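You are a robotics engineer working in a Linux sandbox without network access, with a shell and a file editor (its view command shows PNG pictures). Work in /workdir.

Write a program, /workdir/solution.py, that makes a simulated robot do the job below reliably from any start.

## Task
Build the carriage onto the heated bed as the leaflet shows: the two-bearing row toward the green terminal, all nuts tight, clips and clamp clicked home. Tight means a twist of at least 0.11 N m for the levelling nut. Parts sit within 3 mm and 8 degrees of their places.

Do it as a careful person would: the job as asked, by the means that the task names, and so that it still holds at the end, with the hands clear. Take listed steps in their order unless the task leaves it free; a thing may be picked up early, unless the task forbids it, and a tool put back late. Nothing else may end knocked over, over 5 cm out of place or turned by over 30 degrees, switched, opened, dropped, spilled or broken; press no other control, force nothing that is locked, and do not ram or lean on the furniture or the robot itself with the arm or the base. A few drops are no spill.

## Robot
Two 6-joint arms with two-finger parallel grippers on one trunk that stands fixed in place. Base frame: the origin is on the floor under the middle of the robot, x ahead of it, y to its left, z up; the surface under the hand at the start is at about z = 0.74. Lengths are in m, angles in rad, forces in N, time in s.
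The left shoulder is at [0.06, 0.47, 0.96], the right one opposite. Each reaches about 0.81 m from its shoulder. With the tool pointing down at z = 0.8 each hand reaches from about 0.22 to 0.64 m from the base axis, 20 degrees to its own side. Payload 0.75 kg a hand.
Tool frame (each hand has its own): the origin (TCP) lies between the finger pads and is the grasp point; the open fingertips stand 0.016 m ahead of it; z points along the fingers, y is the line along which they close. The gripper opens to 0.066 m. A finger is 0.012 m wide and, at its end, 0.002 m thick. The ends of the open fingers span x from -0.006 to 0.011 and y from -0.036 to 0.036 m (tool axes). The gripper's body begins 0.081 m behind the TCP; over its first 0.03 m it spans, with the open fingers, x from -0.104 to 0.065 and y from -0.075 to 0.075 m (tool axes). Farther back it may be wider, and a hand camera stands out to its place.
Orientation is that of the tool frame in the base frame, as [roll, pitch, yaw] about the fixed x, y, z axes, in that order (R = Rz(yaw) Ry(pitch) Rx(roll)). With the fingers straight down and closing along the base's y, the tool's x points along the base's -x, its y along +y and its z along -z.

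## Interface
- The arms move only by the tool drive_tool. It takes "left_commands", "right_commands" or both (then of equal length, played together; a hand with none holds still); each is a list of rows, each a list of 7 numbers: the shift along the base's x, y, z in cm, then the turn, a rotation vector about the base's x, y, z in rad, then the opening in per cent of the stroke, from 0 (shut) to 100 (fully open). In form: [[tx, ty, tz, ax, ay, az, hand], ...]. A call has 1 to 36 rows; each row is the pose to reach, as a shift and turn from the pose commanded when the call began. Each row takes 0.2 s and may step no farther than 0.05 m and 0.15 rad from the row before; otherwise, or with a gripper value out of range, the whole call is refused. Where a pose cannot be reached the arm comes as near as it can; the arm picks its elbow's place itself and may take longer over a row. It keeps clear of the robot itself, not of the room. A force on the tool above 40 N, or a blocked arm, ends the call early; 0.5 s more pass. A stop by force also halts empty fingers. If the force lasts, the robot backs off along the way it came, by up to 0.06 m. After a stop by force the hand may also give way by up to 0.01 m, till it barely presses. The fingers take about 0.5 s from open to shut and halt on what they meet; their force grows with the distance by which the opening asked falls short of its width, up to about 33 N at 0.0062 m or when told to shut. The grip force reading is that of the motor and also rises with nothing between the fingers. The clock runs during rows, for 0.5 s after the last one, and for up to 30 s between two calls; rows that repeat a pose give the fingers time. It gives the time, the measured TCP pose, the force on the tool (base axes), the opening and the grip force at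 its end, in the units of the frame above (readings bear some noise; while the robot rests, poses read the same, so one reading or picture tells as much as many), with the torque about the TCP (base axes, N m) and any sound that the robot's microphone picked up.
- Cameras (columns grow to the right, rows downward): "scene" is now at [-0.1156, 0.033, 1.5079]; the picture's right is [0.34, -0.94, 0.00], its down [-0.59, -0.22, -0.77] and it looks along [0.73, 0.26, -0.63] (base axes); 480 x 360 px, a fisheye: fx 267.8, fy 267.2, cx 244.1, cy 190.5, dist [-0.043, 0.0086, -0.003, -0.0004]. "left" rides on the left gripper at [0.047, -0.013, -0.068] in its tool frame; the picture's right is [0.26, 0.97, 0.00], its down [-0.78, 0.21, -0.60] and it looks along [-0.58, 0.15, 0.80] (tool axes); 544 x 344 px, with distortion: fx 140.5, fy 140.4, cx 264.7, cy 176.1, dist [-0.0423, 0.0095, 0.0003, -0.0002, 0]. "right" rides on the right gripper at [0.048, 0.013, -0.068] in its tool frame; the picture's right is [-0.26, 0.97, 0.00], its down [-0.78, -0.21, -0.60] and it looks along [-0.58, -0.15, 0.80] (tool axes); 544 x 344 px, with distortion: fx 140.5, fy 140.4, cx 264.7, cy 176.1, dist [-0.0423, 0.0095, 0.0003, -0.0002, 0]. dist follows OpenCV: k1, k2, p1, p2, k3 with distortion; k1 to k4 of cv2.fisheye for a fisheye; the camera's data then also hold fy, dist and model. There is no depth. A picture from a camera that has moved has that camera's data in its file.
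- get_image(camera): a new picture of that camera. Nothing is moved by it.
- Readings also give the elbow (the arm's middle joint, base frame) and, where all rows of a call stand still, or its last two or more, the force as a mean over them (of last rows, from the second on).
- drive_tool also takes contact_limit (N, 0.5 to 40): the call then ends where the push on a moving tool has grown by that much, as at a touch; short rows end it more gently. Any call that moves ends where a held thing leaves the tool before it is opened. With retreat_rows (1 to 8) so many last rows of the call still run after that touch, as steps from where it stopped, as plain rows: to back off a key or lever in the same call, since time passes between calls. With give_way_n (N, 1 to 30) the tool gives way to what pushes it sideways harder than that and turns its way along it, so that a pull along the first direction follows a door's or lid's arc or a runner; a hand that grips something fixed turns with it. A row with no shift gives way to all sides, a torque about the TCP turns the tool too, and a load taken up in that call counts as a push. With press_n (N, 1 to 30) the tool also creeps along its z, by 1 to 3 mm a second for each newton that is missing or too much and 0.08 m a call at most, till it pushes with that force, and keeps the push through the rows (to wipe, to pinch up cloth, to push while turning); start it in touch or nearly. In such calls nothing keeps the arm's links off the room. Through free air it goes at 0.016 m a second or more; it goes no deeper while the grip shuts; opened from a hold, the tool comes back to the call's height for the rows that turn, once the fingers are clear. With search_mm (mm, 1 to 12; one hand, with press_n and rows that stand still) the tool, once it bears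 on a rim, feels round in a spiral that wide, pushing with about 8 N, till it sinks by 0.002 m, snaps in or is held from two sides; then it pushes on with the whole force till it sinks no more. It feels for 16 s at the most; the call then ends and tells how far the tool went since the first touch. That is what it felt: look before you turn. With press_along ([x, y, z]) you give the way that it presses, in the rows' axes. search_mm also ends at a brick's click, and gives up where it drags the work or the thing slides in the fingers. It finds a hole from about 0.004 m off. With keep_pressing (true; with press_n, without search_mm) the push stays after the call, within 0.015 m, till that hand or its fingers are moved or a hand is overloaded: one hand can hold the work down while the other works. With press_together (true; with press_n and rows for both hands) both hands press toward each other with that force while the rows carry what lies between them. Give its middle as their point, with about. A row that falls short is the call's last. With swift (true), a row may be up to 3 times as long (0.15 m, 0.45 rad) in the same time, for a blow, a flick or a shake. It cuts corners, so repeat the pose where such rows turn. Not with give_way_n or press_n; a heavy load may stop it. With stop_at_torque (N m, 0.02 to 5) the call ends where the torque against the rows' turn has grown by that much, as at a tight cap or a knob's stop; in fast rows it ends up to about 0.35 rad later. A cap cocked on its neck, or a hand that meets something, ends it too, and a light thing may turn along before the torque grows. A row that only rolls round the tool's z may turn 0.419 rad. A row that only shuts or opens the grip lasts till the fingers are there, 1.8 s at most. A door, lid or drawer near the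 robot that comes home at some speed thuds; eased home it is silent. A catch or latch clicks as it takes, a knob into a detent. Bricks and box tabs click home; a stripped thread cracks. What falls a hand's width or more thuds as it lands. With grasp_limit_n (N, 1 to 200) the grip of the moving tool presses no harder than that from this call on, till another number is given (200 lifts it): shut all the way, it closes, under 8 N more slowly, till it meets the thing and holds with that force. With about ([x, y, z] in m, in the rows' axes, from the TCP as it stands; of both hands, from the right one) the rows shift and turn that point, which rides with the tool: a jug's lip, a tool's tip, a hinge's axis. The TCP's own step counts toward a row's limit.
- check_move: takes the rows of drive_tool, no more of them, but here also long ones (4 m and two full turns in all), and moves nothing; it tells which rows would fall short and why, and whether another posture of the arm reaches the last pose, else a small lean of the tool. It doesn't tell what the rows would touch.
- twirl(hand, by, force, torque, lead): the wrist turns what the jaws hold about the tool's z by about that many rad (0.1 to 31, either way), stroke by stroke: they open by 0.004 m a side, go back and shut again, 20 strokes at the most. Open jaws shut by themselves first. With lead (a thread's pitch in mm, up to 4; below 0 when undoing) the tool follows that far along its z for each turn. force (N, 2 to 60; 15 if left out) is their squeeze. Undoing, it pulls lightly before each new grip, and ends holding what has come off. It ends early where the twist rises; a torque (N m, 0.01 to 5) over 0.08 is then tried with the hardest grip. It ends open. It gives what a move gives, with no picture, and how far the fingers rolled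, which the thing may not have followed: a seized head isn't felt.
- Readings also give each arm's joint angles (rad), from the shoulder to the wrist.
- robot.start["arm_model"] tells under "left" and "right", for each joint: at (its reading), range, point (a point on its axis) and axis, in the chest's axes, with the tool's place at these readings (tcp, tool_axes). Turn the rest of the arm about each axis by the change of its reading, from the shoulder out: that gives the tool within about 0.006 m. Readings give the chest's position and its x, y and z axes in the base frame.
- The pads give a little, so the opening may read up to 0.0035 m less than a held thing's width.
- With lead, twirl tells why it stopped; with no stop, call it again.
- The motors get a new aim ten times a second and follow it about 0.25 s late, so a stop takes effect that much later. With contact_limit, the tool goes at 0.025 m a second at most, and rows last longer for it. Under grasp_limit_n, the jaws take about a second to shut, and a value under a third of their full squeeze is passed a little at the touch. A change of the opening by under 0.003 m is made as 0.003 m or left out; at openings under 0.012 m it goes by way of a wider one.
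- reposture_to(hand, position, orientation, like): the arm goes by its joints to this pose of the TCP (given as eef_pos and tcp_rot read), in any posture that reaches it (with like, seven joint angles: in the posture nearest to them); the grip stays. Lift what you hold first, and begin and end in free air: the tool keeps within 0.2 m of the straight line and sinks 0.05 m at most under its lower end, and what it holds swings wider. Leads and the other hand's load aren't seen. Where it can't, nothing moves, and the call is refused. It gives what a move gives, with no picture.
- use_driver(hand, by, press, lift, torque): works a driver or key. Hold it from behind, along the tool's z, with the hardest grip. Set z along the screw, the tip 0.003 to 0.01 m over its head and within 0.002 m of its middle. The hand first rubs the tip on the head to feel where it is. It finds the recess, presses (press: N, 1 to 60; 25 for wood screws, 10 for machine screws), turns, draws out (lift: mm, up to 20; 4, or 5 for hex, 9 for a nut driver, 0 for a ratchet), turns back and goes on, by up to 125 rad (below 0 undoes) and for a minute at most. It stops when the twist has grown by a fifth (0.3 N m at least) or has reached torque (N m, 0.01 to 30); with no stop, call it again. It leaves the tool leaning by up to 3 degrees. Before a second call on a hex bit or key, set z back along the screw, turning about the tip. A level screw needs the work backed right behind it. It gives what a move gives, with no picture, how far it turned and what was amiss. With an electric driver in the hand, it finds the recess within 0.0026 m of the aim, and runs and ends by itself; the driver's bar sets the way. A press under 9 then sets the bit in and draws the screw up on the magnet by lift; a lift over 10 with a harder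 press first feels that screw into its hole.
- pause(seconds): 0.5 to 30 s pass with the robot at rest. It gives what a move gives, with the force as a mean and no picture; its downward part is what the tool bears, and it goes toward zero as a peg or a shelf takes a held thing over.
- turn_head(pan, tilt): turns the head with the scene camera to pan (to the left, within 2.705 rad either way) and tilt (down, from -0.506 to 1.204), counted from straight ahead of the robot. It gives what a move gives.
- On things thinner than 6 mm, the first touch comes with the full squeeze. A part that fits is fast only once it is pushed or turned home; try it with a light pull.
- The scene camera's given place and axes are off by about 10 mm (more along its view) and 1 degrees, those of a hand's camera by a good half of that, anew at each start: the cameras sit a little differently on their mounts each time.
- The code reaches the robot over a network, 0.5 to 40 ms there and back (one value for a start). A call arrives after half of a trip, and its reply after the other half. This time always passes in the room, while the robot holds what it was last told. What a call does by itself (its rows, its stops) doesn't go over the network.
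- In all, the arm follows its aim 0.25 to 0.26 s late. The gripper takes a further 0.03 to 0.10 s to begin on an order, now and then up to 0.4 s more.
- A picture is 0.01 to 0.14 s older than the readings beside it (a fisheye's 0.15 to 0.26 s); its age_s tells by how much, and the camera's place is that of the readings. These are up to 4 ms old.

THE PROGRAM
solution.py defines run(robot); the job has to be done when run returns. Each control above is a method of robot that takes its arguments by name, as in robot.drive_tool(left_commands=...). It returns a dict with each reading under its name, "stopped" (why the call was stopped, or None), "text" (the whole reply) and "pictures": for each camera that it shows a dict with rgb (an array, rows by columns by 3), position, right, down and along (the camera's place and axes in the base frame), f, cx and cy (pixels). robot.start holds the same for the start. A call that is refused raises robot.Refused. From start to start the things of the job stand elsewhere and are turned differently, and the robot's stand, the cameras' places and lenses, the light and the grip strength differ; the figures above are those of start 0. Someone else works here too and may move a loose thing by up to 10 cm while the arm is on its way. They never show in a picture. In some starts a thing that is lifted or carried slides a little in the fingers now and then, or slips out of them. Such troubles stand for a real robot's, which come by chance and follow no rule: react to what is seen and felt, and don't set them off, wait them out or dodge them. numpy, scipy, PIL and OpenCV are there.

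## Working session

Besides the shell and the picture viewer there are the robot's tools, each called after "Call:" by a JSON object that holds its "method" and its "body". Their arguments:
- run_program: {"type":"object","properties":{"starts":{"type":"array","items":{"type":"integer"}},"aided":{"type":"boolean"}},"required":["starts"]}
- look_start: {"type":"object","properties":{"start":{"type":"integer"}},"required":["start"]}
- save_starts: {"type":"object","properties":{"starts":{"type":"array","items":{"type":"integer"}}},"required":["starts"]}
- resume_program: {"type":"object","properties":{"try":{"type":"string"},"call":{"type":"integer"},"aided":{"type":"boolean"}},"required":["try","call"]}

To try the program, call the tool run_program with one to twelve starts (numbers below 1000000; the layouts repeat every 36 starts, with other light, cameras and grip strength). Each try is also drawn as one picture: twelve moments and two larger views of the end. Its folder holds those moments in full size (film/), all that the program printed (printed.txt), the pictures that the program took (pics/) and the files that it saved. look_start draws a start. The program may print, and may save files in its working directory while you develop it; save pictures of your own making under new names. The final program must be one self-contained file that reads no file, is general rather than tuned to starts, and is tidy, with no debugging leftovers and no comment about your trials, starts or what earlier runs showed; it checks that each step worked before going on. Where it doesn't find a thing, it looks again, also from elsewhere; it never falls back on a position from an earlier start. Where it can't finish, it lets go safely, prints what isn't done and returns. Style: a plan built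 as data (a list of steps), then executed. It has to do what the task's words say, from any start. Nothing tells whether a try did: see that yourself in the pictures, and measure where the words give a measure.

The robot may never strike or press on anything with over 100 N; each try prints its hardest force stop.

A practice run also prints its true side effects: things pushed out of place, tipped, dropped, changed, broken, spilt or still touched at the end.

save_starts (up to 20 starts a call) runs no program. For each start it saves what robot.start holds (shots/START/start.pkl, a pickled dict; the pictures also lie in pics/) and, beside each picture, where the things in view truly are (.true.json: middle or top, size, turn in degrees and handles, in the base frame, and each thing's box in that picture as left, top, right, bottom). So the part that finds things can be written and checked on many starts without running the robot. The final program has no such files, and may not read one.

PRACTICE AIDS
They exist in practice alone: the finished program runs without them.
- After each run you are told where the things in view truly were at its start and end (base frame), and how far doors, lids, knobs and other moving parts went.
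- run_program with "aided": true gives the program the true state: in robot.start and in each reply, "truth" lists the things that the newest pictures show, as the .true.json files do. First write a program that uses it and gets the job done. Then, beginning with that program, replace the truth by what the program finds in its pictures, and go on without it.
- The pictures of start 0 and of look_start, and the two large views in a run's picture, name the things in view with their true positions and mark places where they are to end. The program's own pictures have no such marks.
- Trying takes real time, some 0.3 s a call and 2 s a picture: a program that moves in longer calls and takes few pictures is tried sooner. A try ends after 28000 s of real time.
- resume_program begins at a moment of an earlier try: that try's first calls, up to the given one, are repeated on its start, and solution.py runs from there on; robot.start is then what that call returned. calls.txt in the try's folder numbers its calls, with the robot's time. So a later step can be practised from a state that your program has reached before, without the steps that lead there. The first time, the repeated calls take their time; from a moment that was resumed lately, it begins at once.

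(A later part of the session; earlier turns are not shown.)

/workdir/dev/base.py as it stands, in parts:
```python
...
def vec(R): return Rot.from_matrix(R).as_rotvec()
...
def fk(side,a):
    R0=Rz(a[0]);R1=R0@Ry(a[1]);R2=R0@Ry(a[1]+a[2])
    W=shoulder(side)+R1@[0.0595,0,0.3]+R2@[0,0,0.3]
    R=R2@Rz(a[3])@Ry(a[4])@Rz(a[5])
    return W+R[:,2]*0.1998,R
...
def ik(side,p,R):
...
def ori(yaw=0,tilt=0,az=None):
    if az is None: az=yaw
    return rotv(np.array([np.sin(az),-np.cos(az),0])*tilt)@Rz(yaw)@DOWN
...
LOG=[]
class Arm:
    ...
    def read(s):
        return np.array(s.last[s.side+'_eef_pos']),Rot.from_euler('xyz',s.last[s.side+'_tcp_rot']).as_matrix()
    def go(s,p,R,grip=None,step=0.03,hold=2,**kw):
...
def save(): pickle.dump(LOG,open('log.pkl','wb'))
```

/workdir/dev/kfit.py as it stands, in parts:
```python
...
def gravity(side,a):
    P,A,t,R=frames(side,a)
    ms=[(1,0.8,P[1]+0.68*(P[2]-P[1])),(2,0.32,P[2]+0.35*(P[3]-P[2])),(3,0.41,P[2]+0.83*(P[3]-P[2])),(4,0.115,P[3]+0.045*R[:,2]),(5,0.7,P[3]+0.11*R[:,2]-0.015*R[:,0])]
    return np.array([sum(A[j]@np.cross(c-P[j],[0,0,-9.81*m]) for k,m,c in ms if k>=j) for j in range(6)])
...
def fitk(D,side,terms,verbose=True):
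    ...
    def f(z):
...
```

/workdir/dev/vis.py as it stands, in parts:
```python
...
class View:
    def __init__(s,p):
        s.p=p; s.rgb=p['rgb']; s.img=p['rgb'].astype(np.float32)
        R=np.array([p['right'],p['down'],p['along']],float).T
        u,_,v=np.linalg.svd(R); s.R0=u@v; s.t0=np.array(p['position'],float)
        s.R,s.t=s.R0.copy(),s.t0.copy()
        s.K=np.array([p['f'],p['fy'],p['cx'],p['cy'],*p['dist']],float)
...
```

View /tmp/m.png

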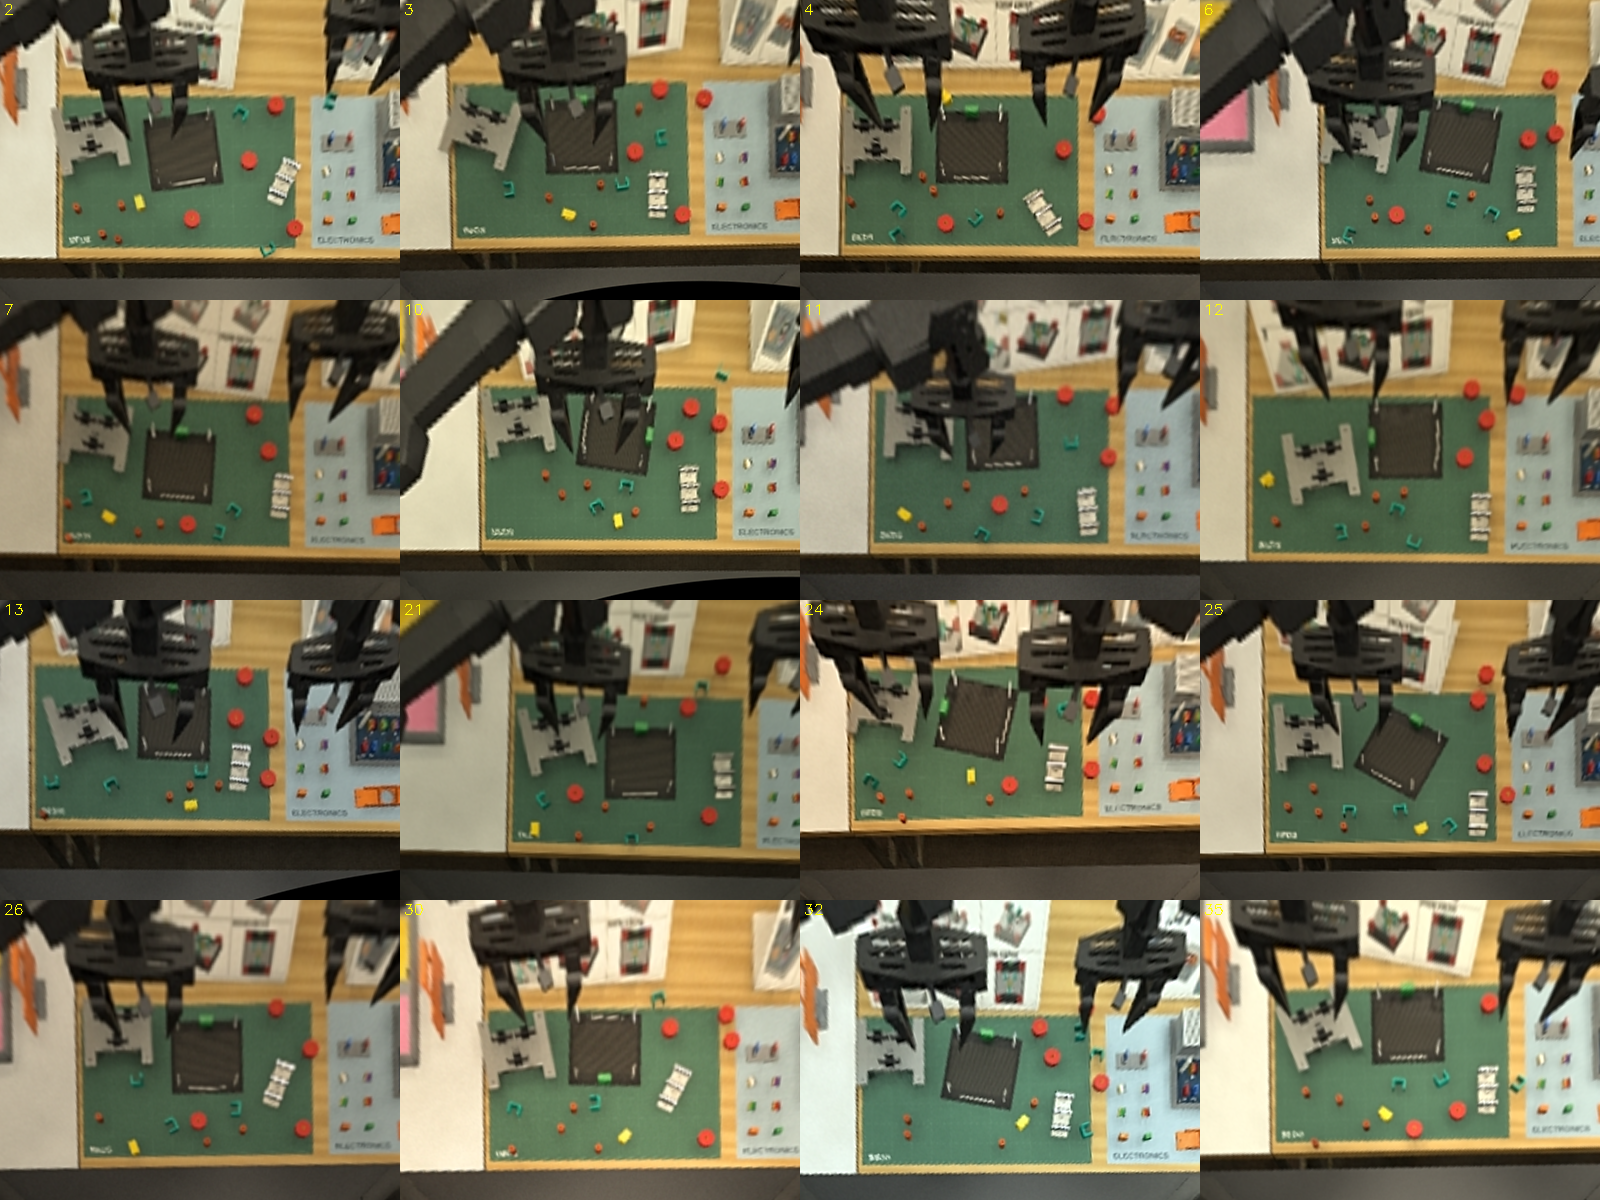

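```bash
cd /workdir; mkdir -p src; cat > src/a_geometry.py <<'E'
import cv2
import numpy as np
from scipy.ndimage import gaussian_filter1d
from scipy.optimize import least_squares
from scipy.spatial.transform import Rotation

# ---------------------------------------------------------------- geometry

TABLE = 0.74
UP = np.array([0.0, 0.0, 1.0])
DOWN = np.diag([-1.0, 1.0, -1.0])          # tool axes with the fingers straight down


def rot_z(a):
    c, s = np.cos(a), np.sin(a)
    return np.array([[c, -s, 0], [s, c, 0], [0, 0, 1.0]])


def rot_y(a):
    c, s = np.cos(a), np.sin(a)
    return np.array([[c, 0, s], [0, 1.0, 0], [-s, 0, c]])


def rot_of(vector):
    return cv2.Rodrigues(np.asarray(vector, float))[0]


def vector_of(R):
    return Rotation.from_matrix(R).as_rotvec()


def wrap(a, period=2 * np.pi):
    return (a + period / 2) % period - period / 2


def norm(v):
    return np.linalg.norm(v, axis=-1)


def heading(a):
    return np.array([np.cos(a), np.sin(a), 0.0])


class Pose:
    """A place p and axes R (as columns); `a @ b` chains poses or maps points."""

    def __init__(self, p=(0, 0, 0), R=None):
        self.p = np.array(p, float)
        self.R = np.eye(3) if R is None else np.array(R, float)

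    def __matmul__(self, other):
        if isinstance(other, Pose):
            return Pose(self.p + self.R @ other.p, self.R @ other.R)
        return np.asarray(other, float) @ self.R.T + self.p

    def inv(self):
        return Pose(-self.R.T @ self.p, self.R.T)

    def shifted(self, d):
        return Pose(self.p + d, self.R)

    def raised(self, h):
        return Pose(self.p + h * UP, self.R)

    def turned(self, vector, about=None):
        Q = rot_of(vector)
        about = self.p if about is None else np.asarray(about, float)
        return Pose(about + Q @ (self.p - about), Q @ self.R)

    def toward(self, other, share):
        turn = rot_of(share * vector_of(other.R @ self.R.T))
        return Pose(self.p + share * (other.p - self.p), turn @ self.R)

    @property
    def yaw(self):
        return np.arctan2(self.R[1, 0], self.R[0, 0])


def flat(x, y, yaw=0.0, z=TABLE):
    return Pose((x, y, z), rot_z(yaw))


def tool_pose(p, yaw, lean=0.0, toward=None):
    """Fingers down at p, the camera looking along yaw, the tips leaning toward a heading."""
    toward = yaw if toward is None else toward
    return Pose(p, rot_of(lean * heading(toward - np.pi / 2)) @ rot_z(yaw) @ DOWN)


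# ---------------------------------------------------------------- arm kinematics

SHOULDER = {"left": np.array([0.06, 0.47, 0.96]), "right": np.array([0.06, -0.47, 0.96])}
UPPER_ARM, FOREARM, HAND = np.array([0.0595, 0.0, 0.3]), 0.3, 0.1998
JOINT_LOW = np.array([-3.05, -1.81, 0.40, -3.05, -1.83, -3.05])
JOINT_HIGH = np.array([3.05, 1.22, 3.10, 3.05, 2.19, 3.05])


def forward(side, q):
    upper = rot_z(q[0]) @ rot_y(q[1])
    fore = upper @ rot_y(q[2])
    R = fore @ rot_z(q[3]) @ rot_y(q[4]) @ rot_z(q[5])
    return Pose(SHOULDER[side] + upper @ UPPER_ARM + fore[:, 2] * FOREARM + R[:, 2] * HAND, R)


def inverse(side, pose):
    """Joint angles (elbow up, wrist bent down) for a tool pose, or None."""
    w = pose.p - pose.R[:, 2] * HAND - SHOULDER[side]
    upper, crank = norm(UPPER_ARM), np.arctan2(UPPER_ARM[0], UPPER_ARM[2])
    c = (w @ w - upper ** 2 - FOREARM ** 2) / (2 * upper * FOREARM)
    if abs(c) > 1:
        return None
    bend = np.arccos(c)
    waist = np.arctan2(w[1], w[0])
    lift = (np.arctan2(norm(w[:2]), w[2]) - crank
            - np.arctan2(FOREARM * np.sin(bend), upper + FOREARM * c))
    M = (rot_z(waist) @ rot_y(lift + bend + crank)).T @ pose.R
    return np.array([waist, lift, bend + crank, np.arctan2(M[1, 2], M[0, 2]),
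                     np.arccos(np.clip(M[2, 2], -1, 1)), np.arctan2(M[2, 1], -M[2, 0])])


def read_pose(reply, side):
    R = Rotation.from_euler("xyz", reply[side + "_tcp_rot"]).as_matrix()
    return Pose(reply[side + "_eef_pos"], R)


E
cat > src/b_pictures.py <<'E'
# ---------------------------------------------------------------- pictures

MAT_SIZE = np.array([0.38, 0.58])
GRID_STEP, GRID_MARGIN = 0.05, 0.0046
MAT_COLOUR = np.array([78.0, 114.0, 84.0])


def given_pose(picture):
    u, _, v = np.linalg.svd(np.array([picture[k] for k in ("right", "down", "along")], float).T)
    return Pose(picture["position"], u @ v)


class Shot:
    """A picture with its lens and the camera's pose."""

    def __init__(self, picture, pose=None, joints=None):
        self.raw = picture["rgb"].astype(np.float32)
        self.rgb = self.raw
        self.pose = pose or given_pose(picture)
        self.joints = joints
        self.fisheye = picture["model"] == "fisheye"
        self.f = np.array([picture["f"], picture["fy"]], float)
        self.c = np.array([picture["cx"], picture["cy"]], float)
        self.dist = np.array(picture["dist"], float)
        self.size = np.array(self.raw.shape[1::-1])

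    def project(self, points, pose=None):
        pose = pose or self.pose
        c = (points - pose.p) @ pose.R
        n = np.clip(c[..., :2] / np.maximum(c[..., 2:], 1e-4), -4, 4)
        k, r2 = self.dist, (n * n).sum(-1, keepdims=True) + 1e-12
        if self.fisheye:
            a = np.arctan(np.sqrt(r2))
            n = n * a * (1 + k[0] * a ** 2 + k[1] * a ** 4 + k[2] * a ** 6 + k[3] * a ** 8) / np.sqrt(r2)
        else:
            p = k[[3, 2]]
            n = n * (1 + k[0] * r2 + k[1] * r2 ** 2 + 2 * (n * p).sum(-1, keepdims=True)) + p * r2
        return n * self.f + self.c

    def rays(self, uv):
        K = np.array([[self.f[0], 0, self.c[0]], [0, self.f[1], self.c[1]], [0, 0, 1]])
        uv = np.asarray(uv, float).reshape(-1, 1, 2)
        if self.fisheye:
            n = cv2.fisheye.undistortPoints(uv, K, self.dist)
        else:
            n = cv2.undistortPointsIter(uv, K, self.dist, None, None, (3, 40, 1e-7))
        return np.c_[n.reshape(-1, 2), np.ones(len(uv))] @ self.pose.R.T

    def on_plane(self, uv, z):
        d = self.rays(uv)
        return self.pose.p + d * (z - self.pose.p[2]) / np.minimum(d[:, 2:], -1e-3)

    def inside(self, uv, margin=2):
        return ((uv > margin) & (uv < self.size - 1 - margin)).all(-1)

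    @staticmethod
    def sample(image, uv):
        flat_uv = uv.reshape(-1, 2).astype(np.float32)
        count = len(flat_uv)
        padded = np.zeros((count // 512 + 1, 512, 2), np.float32)
        padded.reshape(-1, 2)[:count] = flat_uv
        out = cv2.remap(image, padded, None, cv2.INTER_LINEAR, borderMode=cv2.BORDER_REPLICATE)
        return out.reshape((-1,) + image.shape[2:])[:count].reshape(uv.shape[:-1] + image.shape[2:])

    def profiles(self, image, ends, reach, along=8):
        """Mean profiles of an image across short pieces of line, `ends` being (n, 2, 3)."""
        share = (np.arange(along)[:, None] + 0.5) / along
        uv = self.project(ends[:, :1] + share * (ends[:, 1:] - ends[:, :1]))
        way = uv[:, -1] - uv[:, 0]
        normal = way[:, ::-1] * [-1, 1] / (norm(way)[:, None] + 1e-9)
        offsets = np.arange(-reach - 3, reach + 3.01, 0.5)
        spots = uv[:, :, None] + normal[:, None, None] * offsets[:, None]
        return self.sample(image, spots).mean(1), offsets, normal

    def balance(self, mat):
        """Scale the colours so that the mat has its reference colour; False if it is hardly seen."""
        x, y = np.meshgrid(np.arange(0.02, 0.37, 0.006), np.arange(0.02, 0.57, 0.006))
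        uv = self.project(mat @ np.c_[x.ravel(), y.ravel(), 0 * x.ravel()])
        uv = uv[self.inside(uv)]
        colours = self.sample(cv2.GaussianBlur(self.raw, (0, 0), 1.5), uv)
        r, g, b = colours.T
        green = colours[(g > 1.08 * r) & (g > 1.05 * b) & (g > 35) & (g < 2.4 * r) & (b > 0.55 * r)]
        if len(green) < 60:
            return False
        self.rgb = self.raw * (MAT_COLOUR / np.median(green, 0)).astype(np.float32)
        return True

    def mat_mask(self):
        smooth = cv2.GaussianBlur(self.rgb, (0, 0), 1.2) / MAT_COLOUR.astype(np.float32) + 0.02
        r, g, b = smooth.transpose(2, 0, 1)
        return (np.abs(r / g - 1) < 0.16) & (np.abs(b / g - 1) < 0.14) & (g > 0.5) & (g < 1.6)


def peaks(response, offsets):
    """Sub-pixel offset, height and index of each row's peak, and whether it is a true peak."""
    rows = np.arange(len(response))
    j = 6 + np.argmax(response[:, 6:-6], 1)
    a, b, c = response[rows, j - 1], response[rows, j], response[rows, j + 1]
    shift = 0.25 * (a - c) / np.minimum(a - 2 * b + c, -1e-9)
    return offsets[j] + np.clip(shift, -0.25, 0.25), b, j, (b >= a) & (b >= c)


def pieces(a, b, length):
    """The line from a to b cut into pieces of about that length, as (n, 2, 3)."""
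    points = np.linspace(a, b, max(1, int(round(norm(np.subtract(b, a)) / length))) + 1)
    return np.stack([points[:-1], points[1:]], 1)


def outline(corners, length):
    return np.concatenate([pieces(a, b, length) for a, b in zip(corners, np.roll(corners, -1, 0))])


class Marks:
    """Where pieces of a model's lines were found in one picture."""

    def __init__(self, shot, points, world, offset, normal, weight=1.0):
        self.shot, self.points, self.normal = shot, points, normal
        self.weight = np.broadcast_to(weight, offset.shape)
        self.uv = shot.project(world) + offset[:, None] * normal

    def errors(self, pose, camera=None):
        miss = self.shot.project(pose @ self.points, camera) - self.uv
        return (miss * self.normal).sum(1) * self.weight


def solve(errors, x, spread, scale, rounds=6):
    """Robust Gauss-Newton; x has a prior of that spread around zero."""
    x = np.array(x, float)
    for _ in range(rounds):
        r = errors(x)
        J = np.stack([(errors(x + 1e-5 * e) - r) / 1e-5 for e in np.eye(len(x))], 1)
        w = 1 / (1 + (r / scale) ** 2) / scale ** 2
        H = J.T @ (J * w[:, None]) + np.diag(1 / np.square(spread))
        step = np.linalg.solve(H, -J.T @ (r * w) - x / np.square(spread))
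        x += step
        if np.abs(step).max() < 1e-5:
            break
    return x, np.linalg.inv(H)


# ---------------------------------------------------------------- the mat as a gauge for the arms

MAT_BORDER = outline(np.array([[0, 0, 0], [1, 0, 0], [1, 1, 0], [0, 1, 0]]) * [*MAT_SIZE, 0], 0.02)
MAT_GRID = np.concatenate(
    [pieces((x, 0.0171, 0), (x, 0.5671, 0), 0.025) for x in GRID_MARGIN + GRID_STEP * np.arange(1, 8)]
    + [pieces((0.0171, y, 0), (0.3671, y, 0), 0.025) for y in GRID_MARGIN + GRID_STEP * np.arange(1, 12)])


def in_view(shot, pose, ends, farthest, shortest=5):
    world = pose @ ends
    uv = shot.project(world)
    keep = (shot.inside(uv, 4).all(1) & (norm(world.mean(1) - shot.pose.p) < farthest)
            & (norm(uv[:, 1] - uv[:, 0]) > shortest))
    return ends[keep], world[keep]


def border_marks(shot, mat, reach):
    """The mat's edge against the wooden table."""
    ends, world = in_view(shot, mat, MAT_BORDER, 0.45, 3)
    colours, offsets, normal = shot.profiles(shot.rgb, world, reach)
    inward = shot.project(world.mean(1) * 0.99 + 0.01 * (mat @ [*MAT_SIZE / 2, 0])) - shot.project(world.mean(1))
    flip = (inward * normal).sum(1) > 0
    colours[flip], normal[flip] = colours[flip, ::-1], -normal[flip]
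    r, g, b = np.moveaxis(colours + 1, 2, 0)
    is_mat = (g > 1.2 * r) & (g > 1.15 * b) & (g > 50)
    is_wood = (r > 1.05 * g) & (r < 1.6 * g) & (g > 1.25 * b) & (r > 120)
    response = gaussian_filter1d(r, 1.5, order=1) * np.roll(is_mat, 6, 1) * np.roll(is_wood, -5, 1)
    offset, height, _, found = peaks(response, offsets)
    k = found & (height > 4)
    return Marks(shot, ends[k].mean(1), world[k].mean(1), offset[k], normal[k], 0.4)


def grid_marks(shot, mat, reach):
    """The faint lines printed on the mat."""
    if not hasattr(shot, "ridges"):
        clear = cv2.erode(shot.mat_mask().astype(np.uint8), np.ones((5, 5))).astype(np.float32)
        level = np.log(shot.rgb.sum(2) + 10)
        around = cv2.GaussianBlur(level * clear, (0, 0), 3.5) / (cv2.GaussianBlur(clear, (0, 0), 3.5) + 1e-6)
        shot.ridges = np.dstack([(level - around) * clear, clear])
    ends, world = in_view(shot, mat, MAT_GRID, 0.26, 8)
    both, offsets, normal = shot.profiles(shot.ridges, world, reach, 24)
    offset, height, j, found = peaks(gaussian_filter1d(both[..., 0], 1.8), offsets)
    clear = np.take_along_axis(both[..., 1], j[:, None] + np.arange(-4, 5), 1).min(1) > 0.75
    k = found & clear & (height > 0.005)
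    return Marks(shot, ends[k].mean(1), world[k].mean(1), offset[k], normal[k], np.minimum(height[k] / 0.02, 1))


def find_mat(shot):
    """The mat's pose from a scene picture, to a centimetre or two, or None."""
    step = 0.004
    x, y = np.meshgrid(np.arange(0.1, 0.9, step), np.arange(-0.6, 0.6, step), indexing="ij")
    r, g, b = np.moveaxis(shot.sample(shot.raw, shot.project(np.dstack([x, y, 0 * x + TABLE]))), 2, 0)
    green = ((g > 1.12 * r) & (g > 1.08 * b) & (g > 35)).astype(np.float32)
    best = (0.2, None)
    size = np.round(MAT_SIZE / step).astype(int)
    for yaw in np.radians(np.arange(-12, 13, 2)):
        turn = cv2.getRotationMatrix2D((green.shape[1] / 2, green.shape[0] / 2), -np.degrees(yaw), 1)
        turned = cv2.warpAffine(green, turn, green.shape[::-1])
        fill = cv2.matchTemplate(turned, np.ones(size, np.float32), cv2.TM_CCORR) / size.prod()
        if fill.max() > best[0]:
            rows, cols = np.nonzero(fill > 0.997 * fill.max())
            col, row = cv2.invertAffineTransform(turn) @ [cols.mean(), rows.mean(), 1]
            best = (fill.max(), flat(0.1 + (row - 0.5) * step, -0.6 + (col - 0.5) * step, yaw))
    return best[1]


class Calibration:
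    """An arm's joint offsets and its camera's seat on the hand."""

    SPREAD = np.r_[0.004, 0.01, 0.01, 0.05, 0.05, 0.05, [0.008] * 3, 0.005, 0.005, 0.012]

    def __init__(self, side, picture, tool):
        self.side, self.nominal = side, tool.inv() @ given_pose(picture)
        self.set(np.zeros(12))

    def set(self, x):
        self.x, self.offsets = x, x[:6]
        self.mount = Pose(self.nominal.p + self.nominal.R @ x[9:], self.nominal.R @ rot_of(x[6:9]))

    def tool(self, joints):
        return forward(self.side, joints + self.offsets)

    def camera(self, joints):
        return self.tool(joints) @ self.mount


def calibrate(rigs, shots, rough_mat, reaches=(45, 25, 12, 6, 5, 3, 2, 2)):
    """Fit the arms' calibrations and the mat's pose to the mat's lines; gives the mat and the share that fits."""
    spread = np.concatenate([rig.SPREAD for rig in rigs] + [[0.03, 0.03, 0.0003, 0.05]])

    def unpack(x):
        for i, rig in enumerate(rigs):
            rig.set(x[12 * i:12 * i + 12])
        return Pose(rough_mat.p + x[-4:-1], rot_z(x[-1]) @ rough_mat.R)

    def errors(x):
        mat = unpack(x)
        return np.concatenate([m.errors(mat, rig.camera(m.shot.joints)) for rig, m in marks])

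    x = np.concatenate([rig.x for rig in rigs] + [np.zeros(4)])
    for reach in reaches:
        mat, marks = unpack(x), []
        for rig in rigs:
            for shot in shots[rig.side]:
                shot.pose = rig.camera(shot.joints)
                if reach > 10:
                    shot.balance(mat)
                marks.append((rig, border_marks(shot, mat, reach)))
                if reach < 6:
                    marks.append((rig, grid_marks(shot, mat, reach)))
        x, covariance = solve(errors, x, spread, max(0.25, reach / 10), 4)
    good = np.abs(errors(x)) < 0.5
    return unpack(x), good.mean() if good.sum() > 200 else 0.0, covariance


E
cat > dev/t_cal.py <<'E'
import sys,pickle,time
exec(open('/workdir/src/a_geometry.py').read()+open('/workdir/src/b_pictures.py').read())
np.set_printoptions(precision=4,suppress=True,linewidth=160)
def load(run,start):
    d=pickle.load(open(f'/workdir/shots/{start}/start.pkl','rb'))
    P=[e for e in pickle.load(open(f'/workdir/runs/{run}/log.pkl','rb')) if e[0]=='pic']
    rigs=[Calibration(s,d['pictures'][s],read_pose(d,s)) for s in ('left','right')]
    shots={s:[Shot(e[5],None,inverse(s,read_pose(e[4],s))) for e in P if e[1]==s] for s in ('left','right')}
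    m0=find_mat(Shot(d['pictures']['scene']))
    t=time.time();mat,share,cov=calibrate(rigs,shots,m0)
    return d,P,rigs,shots,mat,share,cov,m0
if __name__=='__main__':
  for run,st in [('005_start0',0),('006_start7',7),('006_start11',11)]:
    t=time.time();d,P,rigs,shots,mat,share,cov,m0=load(run,st)
    print(run,m0.p,m0.yaw,'->',mat.p,np.degrees(mat.yaw),share,time.time()-t)
    sd=np.sqrt(np.diag(cov))
    for i,r in enumerate(rigs):
        print(' ',r.side,np.degrees(r.x[:9]).round(2),(r.x[9:]*1000).round(1),'sd',np.degrees(sd[12*i:12*i+9]).round(2),(sd[12*i+9:12*i+12]*1000).round(1))
        D=[]
        for s in shots[r.side]:
            M=[grid_marks(s,mat,2),border_marks(s,mat,2)]
            x,c=solve(lambda x:np.concatenate([m.errors(mat,s.pose.turned(x[:3]).shifted(x[3:])) for m in M]),np.zeros(6),[0.01]*3+[0.003]*3,0.25)
            D.append(np.r_[np.degrees(x[:3]),x[3:]*1000,len(M[0].uv),len(M[1].uv)])
        D=np.array(D);print('     rms',np.sqrt((D**2).mean(0)).round(2),'max',np.abs(D).max(0).round(2))
E
python3 dev/t_cal.py
```

```text
005_start0 [ 0.2948 -0.2424  0.74  ] 0.0 -> [ 0.3008 -0.2475  0.7401] 0.2846490946225914 0.9242072699149265 2.93660831451416
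  left [-0.18  0.07 -0.17  1.49 -0.44 -0.13  0.22 -0.04 -0.02] [-2.  -2.1 11.3] sd [0.01 0.02 0.02 0.02 0.01 0.45 0.02 0.27 0.36] [0.3 0.1 0.1]
     rms [ 0.09  0.11  0.05  0.31  0.26  0.17 33.55 18.55] max [ 0.24  0.29  0.09  0.89  0.71  0.38 46.   35.  ]
  right [ 0.74  0.16  0.22 -1.09 -2.73  0.11 -0.1  -0.23 -0.16] [-0.9 -2.2  2.9] sd [0.01 0.03 0.03 0.02 0.02 0.45 0.03 0.27 0.36] [0.4 0.2 0.2]
     rms [ 0.11  0.16  0.07  0.66  0.39  0.68 27.91 18.93] max [ 0.19  0.31  0.14  1.51  0.66  1.21 41.   25.  ]
006_start7 [ 0.27   -0.2262  0.74  ] -0.03490658503988659 -> [ 0.2893 -0.2484  0.7402] -0.2936062925087233 0.9611928104575164 4.229099273681641
  left [-0.02 -0.49  0.74 -0.37  0.12  1.56 -0.9   0.23  0.25] [ -2.8   0.3 -13. ] sd [0.01 0.03 0.03 0.02 0.03 0.45 0.02 0.27 0.36] [0.4 0.1 0.1]
     rms [ 0.22  0.12  0.06  0.51  0.75  0.44 33.86 27.47] max [ 0.46  0.23  0.15  1.12  1.5   0.95 44.   39.  ]
  right [-1.52 -0.5   0.41  4.04  2.01 -4.62  0.22  0.44  0.15] [ 3.  1. -4.] sd [0.01 0.03 0.03 0.02 0.02 0.45 0.02 0.27 0.36] [0.4 0.1 0.1]
     rms [ 0.31  0.1   0.06  0.43  1.05  0.53 34.77 29.55] max [ 0.53  0.22  0.13  1.27  1.54  1.24 53.   44.  ]
006_start11 [ 0.294 -0.268  0.74 ] 0.0 -> [ 0.3035 -0.2479  0.7394] -0.049615129876978595 0.9511077158135982 4.388879776000977
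  left [-1.28  0.27  0.09  4.14 -2.85 -1.94 -0.48 -0.63 -0.51] [-2.8  1.6 11.2] sd [0.01 0.03 0.04 0.02 0.02 0.45 0.02 0.27 0.36] [0.3 0.1 0.1]
     rms [ 0.18  0.16  0.09  0.5   0.74  0.64 43.21 26.68] max [ 0.4   0.31  0.17  0.87  1.72  1.41 63.   40.  ]
  right [-1.06 -0.1  -0.02  3.08 -2.35 -4.57  0.41 -0.13 -0.25] [ 1.1 -2.3  2.6] sd [0.01 0.03 0.03 0.01 0.02 0.45 0.02 0.27 0.36] [0.4 0.1 0.1]
     rms [ 0.11  0.08  0.06  0.22  0.34  0.31 37.88 28.01] max [ 0.21  0.16  0.12  0.43  0.84  0.58 53.   41.  ]
```

```bash
cd /workdir/dev; sed -i 's/SPREAD = np.r_\[0.004, 0.01, 0.01,/SPREAD = np.r_[0.02, 0.01, 0.01,/' ../src/b_pictures.py; cat > t_k2.py <<'E'
from t_cal import *
import kfit
ALL={}
for run,st in [('005_start0',0),('006_start7',7),('006_start11',11)]:
    d,P,rigs,shots,mat,share,cov,m0=load(run,st)
    print(run,mat.p,np.degrees(mat.yaw))
    for r in rigs:
        D=[]
        for s,e in zip(shots[r.side],[e for e in P if e[1]==r.side]):
            for reach in (4,2,2):
                M=[grid_marks(s,mat,reach),border_marks(s,mat,reach)]
                x,c=solve(lambda x:np.concatenate([m.errors(mat,s.pose.turned(x[:3]).shifted(x[3:])) for m in M]),np.zeros(6),[0.02]*3+[0.006]*3,0.25)
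                s.pose=s.pose.turned(x[:3]).shifted(x[3:])
            if len(M[0].uv)>18: D.append((s.joints,inverse(r.side,Pose(e[2],e[3])),r.nominal.R,r.nominal.p,s.pose.R,s.pose.p))
        ALL[run,r.side]=D
pickle.dump(ALL,open('poses.pkl','wb'))
E
python3 t_k2.py; python3 - <<'E'
import pickle,kfit
ALL=pickle.load(open('poses.pkl','rb'))
for (run,side),D in ALL.items():
    print(run,len(D))
    for t in [['off'],['off','base'],['off','sag'],['off','dir'],['off','play']]: kfit.fitk(D,side,t,False)
    if '006' in run: kfit.fitk(D,side,['off','sag','play','dir'],True)
E
```

```text
005_start0 [ 0.3008 -0.2475  0.7401] 0.2840925624006671
006_start7 [ 0.2893 -0.2485  0.7402] -0.30022518643412627
006_start11 [ 0.3035 -0.248   0.7394] -0.062452421642258914
005_start0 17
left ['off'] rms [0.21 0.26 0.14 0.25 0.26 0.18]
left ['off', 'base'] rms [0.2  0.24 0.15 0.2  0.26 0.14]
left ['off', 'sag'] rms [0.2  0.23 0.13 0.25 0.26 0.15]
left ['off', 'dir'] rms [0.21 0.25 0.13 0.24 0.24 0.16]
left ['off', 'play'] rms [0.21 0.26 0.13 0.25 0.26 0.17]
005_start0 6
right ['off'] rms [0.24 0.22 0.26 0.33 0.18 0.39]
right ['off', 'base'] rms [0.19 0.19 0.08 0.35 0.18 0.06]
right ['off', 'sag'] rms [0.24 0.23 0.26 0.28 0.2  0.4 ]
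right ['off', 'dir'] rms [0.24 0.23 0.2  0.24 0.09 0.32]
right ['off', 'play'] rms [0.25 0.24 0.27 0.29 0.17 0.39]
006_start7 19
left ['off'] rms [0.31 0.24 0.16 0.34 0.34 0.16]
left ['off', 'base'] rms [0.31 0.22 0.16 0.34 0.33 0.17]
left ['off', 'sag'] rms [0.22 0.2  0.16 0.34 0.36 0.16]
left ['off', 'dir'] rms [0.31 0.22 0.16 0.33 0.32 0.17]
left ['off', 'play'] rms [0.27 0.22 0.16 0.35 0.35 0.17]
left ['off', 'sag', 'play', 'dir'] rms [0.22 0.21 0.15 0.32 0.32 0.16]
   off [-0.05 -0.05  0.17 -0.6   0.17  0.83]
   sag [-0.    0.   -0.03 -0.91 -0.58  0.12]
   play [ 0.   -0.05  0.17  0.11  0.07 -0.1 ]
   dir [-0.01  0.01  0.03 -0.    0.05 -0.01]
   cam [-0.67 -0.87  0.84] [  7.1  -4.3 -11.4] world [-0.    0.   -0.05] [-0.2  2.7  0. ]
006_start7 20
right ['off'] rms [0.33 0.19 0.19 0.23 0.26 0.31]
right ['off', 'base'] rms [0.25 0.13 0.11 0.18 0.26 0.17]
right ['off', 'sag'] rms [0.31 0.17 0.19 0.23 0.24 0.32]
right ['off', 'dir'] rms [0.34 0.19 0.17 0.23 0.24 0.3 ]
right ['off', 'play'] rms [0.32 0.19 0.18 0.23 0.26 0.32]
right ['off', 'sag', 'play', 'dir'] rms [0.3  0.16 0.19 0.22 0.24 0.3 ]
   off [-0.68 -0.18  0.31  4.38  1.81 -2.4 ]
   sag [ 0.    0.   -0.1  -0.66 -0.04  0.41]
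   play [ 0.   -0.18  0.31  0.05  0.02 -0.12]
   dir [ 0.   -0.    0.03  0.01  0.01  0.02]
   cam [-0.35  0.02 -2.4 ] [ 1.7  2.  -3.9] world [-0.   -0.   -0.68] [ 0.8 -3.4 -0. ]
006_start11 18
left ['off'] rms [0.3  0.34 0.23 0.3  0.31 0.55]
left ['off', 'base'] rms [0.28 0.29 0.16 0.26 0.32 0.23]
left ['off', 'sag'] rms [0.24 0.31 0.21 0.33 0.33 0.52]
left ['off', 'dir'] rms [0.32 0.31 0.19 0.3  0.27 0.54]
left ['off', 'play'] rms [0.23 0.31 0.22 0.33 0.32 0.51]
left ['off', 'sag', 'play', 'dir'] rms [0.24 0.29 0.21 0.32 0.29 0.51]
   off [-0.62  0.12  0.19  4.37 -3.04 -1.02]
   sag [-0.    0.01 -0.03  0.07 -0.2   0.21]
   play [ 0.    0.12  0.19 -0.07 -0.06 -0.14]
   dir [ 0.    0.03 -0.01  0.06 -0.01  0.07]
   cam [ 0.77 -0.64 -1.01] [-8.5 -1.1  6.6] world [ 0.   -0.   -0.62] [-0.4 -1.7 -0. ]
006_start11 19
right ['off'] rms [0.26 0.2  0.16 0.16 0.28 0.28]
right ['off', 'base'] rms [0.22 0.19 0.16 0.16 0.27 0.26]
right ['off', 'sag'] rms [0.22 0.16 0.16 0.17 0.29 0.26]
right ['off', 'dir'] rms [0.26 0.19 0.16 0.16 0.27 0.27]
right ['off', 'play'] rms [0.23 0.15 0.16 0.18 0.28 0.29]
right ['off', 'sag', 'play', 'dir'] rms [0.23 0.14 0.16 0.17 0.28 0.22]
   off [-0.53  0.09  0.09  3.11 -2.46 -2.35]
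   sag [ 0.   -0.01 -0.11  0.03 -0.05  0.35]
   play [-0.    0.09  0.09 -0.08 -0.03 -0.2 ]
   dir [-0.    0.02  0.01  0.   -0.02 -0.01]
   cam [ 0.14  0.44 -2.34] [ 0.8 -0.8  2.6] world [-0.   -0.   -0.53] [-0.6 -0.7  0. ]
```

```bash
cd /workdir/dev; cat > t_k3.py <<'E'
from t_cal import *
from kfit import gravity
for run,st in [('005_start0',0),('006_start7',7),('006_start11',11)]:
    d,P,rigs,shots,mat,share,cov,m0=load(run,st)
    for r in rigs:
        S=shots[r.side];x0=r.x.copy();f0,c0,k0=S[0].f.copy(),S[0].c.copy(),S[0].dist.copy()
        G=[gravity(r.side,s.joints) for s in S]
        for s in S:
            for reach in (4,2,2):
                s.M=[grid_marks(s,mat,reach),border_marks(s,mat,reach)]
                x,c=solve(lambda x:np.concatenate([m.errors(mat,s.pose.turned(x[:3]).shifted(x[3:])) for m in s.M]),np.zeros(6),[0.02]*3+[0.006]*3,0.25)
                s.pose=s.pose.turned(x[:3]).shifted(x[3:])
            s.M=s.M[:1]
        free=np.concatenate([m.errors(mat,s.pose) for s in S for m in s.M])
        cost=lambda e:np.log(1+(e/0.25)**2).sum()
        print(run,r.side,len(free),'free',cost(free).round())
        for name in ['','sag','lens','base','link','sag lens base link']:
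            sp=np.r_[r.SPREAD,[0.01,0.01,0.0003 if 'base' not in name else 0.003,0.01],np.full(4,0.02 if 'sag' in name else 1e-7),np.full(5,0.02 if 'lens' in name else 1e-7),np.full(2,0.02 if 'base' in name else 1e-7),np.full(3,0.003 if 'link' in name else 1e-7)]
            def err(x):
                r.set(x[:12]);mm=mat.turned([x[25],x[26],x[15]],mat@[0.19,0.29,0]).shifted(x[12:15]);o=[]
                for s,g in zip(S,G):
                    s.f=f0*(1+x[20:22]);s.c=c0+100*x[22:24];s.dist=k0+[x[24],0,0,0,0]
                    q=s.joints+np.r_[0,x[16:20],0]*g
                    cam=r.camera(q);q=q+r.offsets;up=rot_z(q[0])@rot_y(q[1])
                    cam=cam.shifted(up@[x[27],0,x[28]]+(up@rot_y(q[2]))[:,2]*x[29])
                    o+=[m.errors(mm,cam) for m in s.M]
                return np.concatenate(o)
            x=np.r_[x0,np.zeros(18)]
            x,c=solve(err,x,sp,1,4);x,c=solve(err,x,sp,0.25,8)
            print('   %-20s'%name,cost(err(x)).round(),'off',np.degrees(x[:5]).round(1),(x[9:12]*1000).round(1),*(['sag',np.degrees(x[16:20]).round(2)] if 'sag' in name else []),*(['lens',(x[20:25]*100).round(2)] if 'lens' in name else []),*(['base',np.degrees(x[25:27]).round(2),(x[14]*1000).round(1)] if 'base' in name else []),*(['link',(x[27:]*1000).round(1)] if 'link' in name else []))
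        for s in S: s.f,s.c,s.dist=f0,c0,k0
E
python3 t_k3.py
```

```text
005_start0 left 563 free 240.0
                        343.0 off [-0.2  0.1 -0.2  1.5 -0.4] [-2.  -2.  11.3]
   sag                  340.0 off [-0.2  0.2 -0.2  1.5 -0.4] [-1.9 -1.9 11.1] sag [-0.01  0.   -0.07 -0.15]
   lens                 318.0 off [-0.2  0.1 -0.2  1.5 -0.4] [-2.4 -1.9 11. ] lens [ 0.29  0.19 -0.6   0.08 -0.04]
   base                 340.0 off [-0.2 -0.  -0.1  1.5 -0.4] [-2.  -1.9 11.1] base [-0.05 -0.08] 1.3
   link                 342.0 off [-0.2 -0.  -0.1  1.5 -0.4] [-2.  -2.  11.2] link [ 0.5 -0.1  0.1]
   sag lens base link   312.0 off [-0.2 -0.1 -0.1  1.5 -0.3] [-2.4 -1.6 10.5] sag [ 0.01 -0.03 -0.01 -0.15] lens [ 0.36  0.2  -0.62  0.28 -0.02] base [-0.03 -0.03] 1.0 link [ 0.  -0.2  0.1]
005_start0 right 257 free 45.0
                        183.0 off [ 0.6  0.1  0.3 -1.1 -2.8] [-1.  -2.4  3. ]
   sag                  159.0 off [ 0.6  0.3  0.2 -1.1 -2.8] [-1.2 -1.9  2.7] sag [-0.   -0.04 -1.55 -0.59]
   lens                 166.0 off [ 0.6  0.   0.3 -0.9 -2.8] [-1.4 -3.4  3.4] lens [ 0.48  0.43 -0.67 -0.54  0.14]
   base                 98.0 off [ 0.5  0.8  0.  -0.9 -2.7] [-1.4 -2.9  4.1] base [-0.06  0.61] -6.6
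   link                 171.0 off [ 0.5  0.1  0.2 -0.9 -2.9] [-0.8 -3.4  4.3] link [-0.7 -1.  -1.4]
   sag lens base link   70.0 off [ 0.4  0.3  0.1 -0.8 -2.9] [-1.7 -3.8  4.6] sag [-0.01  0.11 -0.87 -0.27] lens [-0.44 -0.09 -0.33 -1.54  0.04] base [0.29 0.28] -2.5 link [ 0.6 -1.4 -0.5]
006_start7 left 653 free 148.0
                        256.0 off [-0.1 -0.3  0.5 -0.5  0.1] [ -2.9   0.1 -12.7]
   sag                  239.0 off [-0.1 -0.4  0.7 -0.5  0.1] [ -2.9   0.5 -13.6] sag [ 0.02 -0.08 -0.13 -0.23]
   lens                 231.0 off [-0.1 -0.3  0.5 -0.5  0.1] [ -3.8  -0.6 -12.5] lens [-0.17  0.03 -0.59 -0.67  0.08]
   base                 244.0 off [-0.1 -0.2  0.5 -0.4 -0. ] [ -2.9  -0.2 -12.4] base [ 0.03 -0.08] -1.8
   link                 251.0 off [-0.1 -0.   0.2 -0.5  0.1] [ -2.9  -0.  -12.6] link [-1.2  0.9 -0.5]
   sag lens base link   213.0 off [-0.1  0.1  0.4 -0.5  0. ] [ -3.8  -0.5 -12.9] sag [ 0.   -0.04  0.06 -0.08] lens [-0.06  0.08 -0.55 -0.51  0.06] base [0.13 0.02] -2.7 link [-1.3  0.1  0.2]
006_start7 right 674 free 135.0
                        255.0 off [-1.2 -0.4  0.2  4.1  2. ] [ 3.2  1.  -3.9]
   sag                  247.0 off [-1.2 -0.6  0.5  4.1  2. ] [ 3.2  1.1 -3.9] sag [ 0.03 -0.08 -0.06  0.07]
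   lens                 245.0 off [-1.2 -0.4  0.2  4.1  2. ] [ 2.9  0.9 -4.1] lens [ 0.09  0.23 -0.15  0.12 -0.  ]
   base                 226.0 off [-1.2 -0.2  0.2  4.   1.9] [ 3.5  0.6 -3.8] base [-0.35  0.  ] -3.0
   link                 254.0 off [-1.2 -0.2  0.   4.1  2. ] [ 3.2  1.  -3.9] link [-1.   0.4 -0. ]
   sag lens base link   198.0 off [-1.2 -0.3  0.1  4.   2. ] [ 3.   0.6 -3.9] sag [ 0.05 -0.01 -0.07  0.04] lens [ 0.13  0.13 -0.49  0.07  0.05] base [-0.51  0.07] -4.2 link [-1.7  0.3  1.4]
006_start11 left 817 free 207.0
                        365.0 off [-1.1  0.3  0.2  4.  -2.9] [-3.   1.7 11.4]
   sag                  337.0 off [-1.2 -0.1  0.7  4.  -2.9] [-3.   2.  11.1] sag [ 0.05 -0.1   0.16 -0.09]
   lens                 318.0 off [-1.1  0.3  0.2  4.  -3. ] [-3.3  1.8 12.3] lens [-0.57 -0.74 -0.32 -0.36  0.02]
   base                 288.0 off [-1.1  0.2  0.3  4.  -3. ] [-2.4  2.2 11.8] base [-0.35  0.21] -0.1
   link                 354.0 off [-1.1  0.3  0.2  4.  -2.9] [-3.   1.7 11.6] link [ 0.5  1.  -0.3]
   sag lens base link   257.0 off [-1.1  0.1  0.3  4.  -3. ] [-3.1  1.4 12.7] sag [0.01 0.01 0.41 0.23] lens [-0.05 -0.11 -0.46 -0.28  0.05] base [-0.32  0.23] -1.3 link [-1.  -0.4  0.2]
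006_start11 right 731 free 229.0
                        356.0 off [-0.9 -0.  -0.   3.1 -2.3] [ 1.  -2.3  2.5]
   sag                  327.0 off [-0.9 -0.2  0.2  3.1 -2.3] [ 1.1 -1.8  1.7] sag [ 0.02 -0.05 -0.07 -0.26]
   lens                 353.0 off [-0.9 -0.  -0.   3.1 -2.3] [ 0.9 -2.6  2.7] lens [-0.01  0.11 -0.09 -0.28 -0.01]
   base                 334.0 off [-0.9  0.4 -0.1  3.1 -2.5] [ 1.1 -2.5  2.7] base [-0.21  0.12] -5.1
   link                 345.0 off [-0.9 -0.   0.   3.1 -2.4] [ 1.1 -2.4  2.6] link [-0.1  0.2 -1. ]
   sag lens base link   319.0 off [-0.9 -0.   0.1  3.1 -2.3] [ 1.1 -1.8  1.6] sag [ 0.03 -0.07 -0.05 -0.27] lens [ 0.12  0.08 -0.07 -0.01 -0.02] base [-0.16  0.15] -2.4 link [-0.7 -0.2  0.3]
```

```bash
cd /workdir; cat > dev/e3.py <<'E'
import time
def run(robot):
    L=Arm(robot,'left')
    out=[]
    try:
        L.go([0.42,0.15,0.86],ori(0.3),hold=4)
        q=ik('left',L.p,L.R)
        st=np.array([1.5,2.5,3,4,4,4])*1e-3
        for d in [1]*14+[-1]*22+[1]*14+[0]*3:
            q=q+d*st;p,R=fk('left',q)
            r=robot.drive_tool(left_commands=[[*((p-L.p)*100),*vec(R@L.R.T),100]])
            L.p,L.R,L.last=p,R,r
            out.append((r['clock'],q,ik('left',*L.read()),r['left_ft_force']))
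        for k in range(3):
            L.last=r=robot.pause(seconds=1.0);out.append((r['clock'],q,ik('left',*L.read()),r['left_ft_force']))
    finally:
        LOG.append(out);save()
E
cat dev/base.py dev/e3.py > solution.py
```

```text
(no output)
```

Call:
{"method": "run_program", "body": {"starts": [7], "aided": true}}

```text
start 7: the program ran to its end; ended at 45 s after 57 calls; force stops 0; side effects: none; picture: runs/007_start7/film.png
truly, at the start (base frame, m): heated bed middle [0.495, 0.035, 0.76], turned -94.0 degrees; carriage plate middle [0.561, 0.244, 0.762], turned -98.0 degrees; silicone spacer middle [0.388, 0.313, 0.749], turned -128.0 degrees; silicone spacer middle [0.318, 0.138, 0.749], turned 21.0 degrees; silicone spacer middle [0.301, 0.31, 0.749], turned 38.0 degrees; silicone spacer middle [0.341, 0.082, 0.749], turned -81.0 degrees; linear bearing middle [0.386, -0.221, 0.752], turned 174.0 degrees; linear bearing middle [0.426, -0.225, 0.752], turned 174.0 degrees; linear bearing middle [0.466, -0.229, 0.752], turned 174.0 degrees; levelling nut middle [0.34, 0.013, 0.748], turned -51.0 degrees; levelling nut middle [0.725, -0.262, 0.748], turned -75.0 degrees; levelling nut middle [0.624, -0.155, 0.748], turned -1.0 degrees; levelling nut middle [0.53, -0.191, 0.748], turned -147.0 degrees; bearing clip middle [0.406, 0.269, 0.747], turned -79.0 degrees; bearing clip middle [0.378, -0.103, 0.747], turned -34.0 degrees; bearing clip middle [0.323, -0.066, 0.747], turned -104.0 degrees
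truly, at the end (base frame, m): heated bed middle [0.495, 0.035, 0.76], turned -94.0 degrees; carriage plate middle [0.561, 0.244, 0.762], turned -98.0 degrees; silicone spacer middle [0.388, 0.313, 0.749], turned -128.0 degrees; silicone spacer middle [0.318, 0.138, 0.749], turned 21.0 degrees; silicone spacer middle [0.301, 0.31, 0.749], turned 38.0 degrees; silicone spacer middle [0.341, 0.082, 0.749], turned -81.0 degrees; linear bearing middle [0.386, -0.221, 0.752], turned 174.0 degrees; linear bearing middle [0.426, -0.225, 0.752], turned 174.0 degrees; linear bearing middle [0.466, -0.229, 0.752], turned 174.0 degrees; levelling nut middle [0.34, 0.013, 0.748], turned -51.0 degrees; levelling nut middle [0.725, -0.262, 0.748], turned -75.0 degrees; levelling nut middle [0.624, -0.155, 0.748], turned -1.0 degrees; levelling nut middle [0.53, -0.191, 0.748], turned -147.0 degrees; bearing clip middle [0.406, 0.269, 0.747], turned -79.0 degrees; bearing clip middle [0.378, -0.103, 0.747], turned -34.0 degrees; bearing clip middle [0.323, -0.066, 0.747], turned -104.0 degrees
go left [0.42 0.15 0.86] err [-1.1 -1.4  6.5] [-0.6 -0.7 -0.5] F [1.0, -2.1, 2.4] w 0.066 None
```

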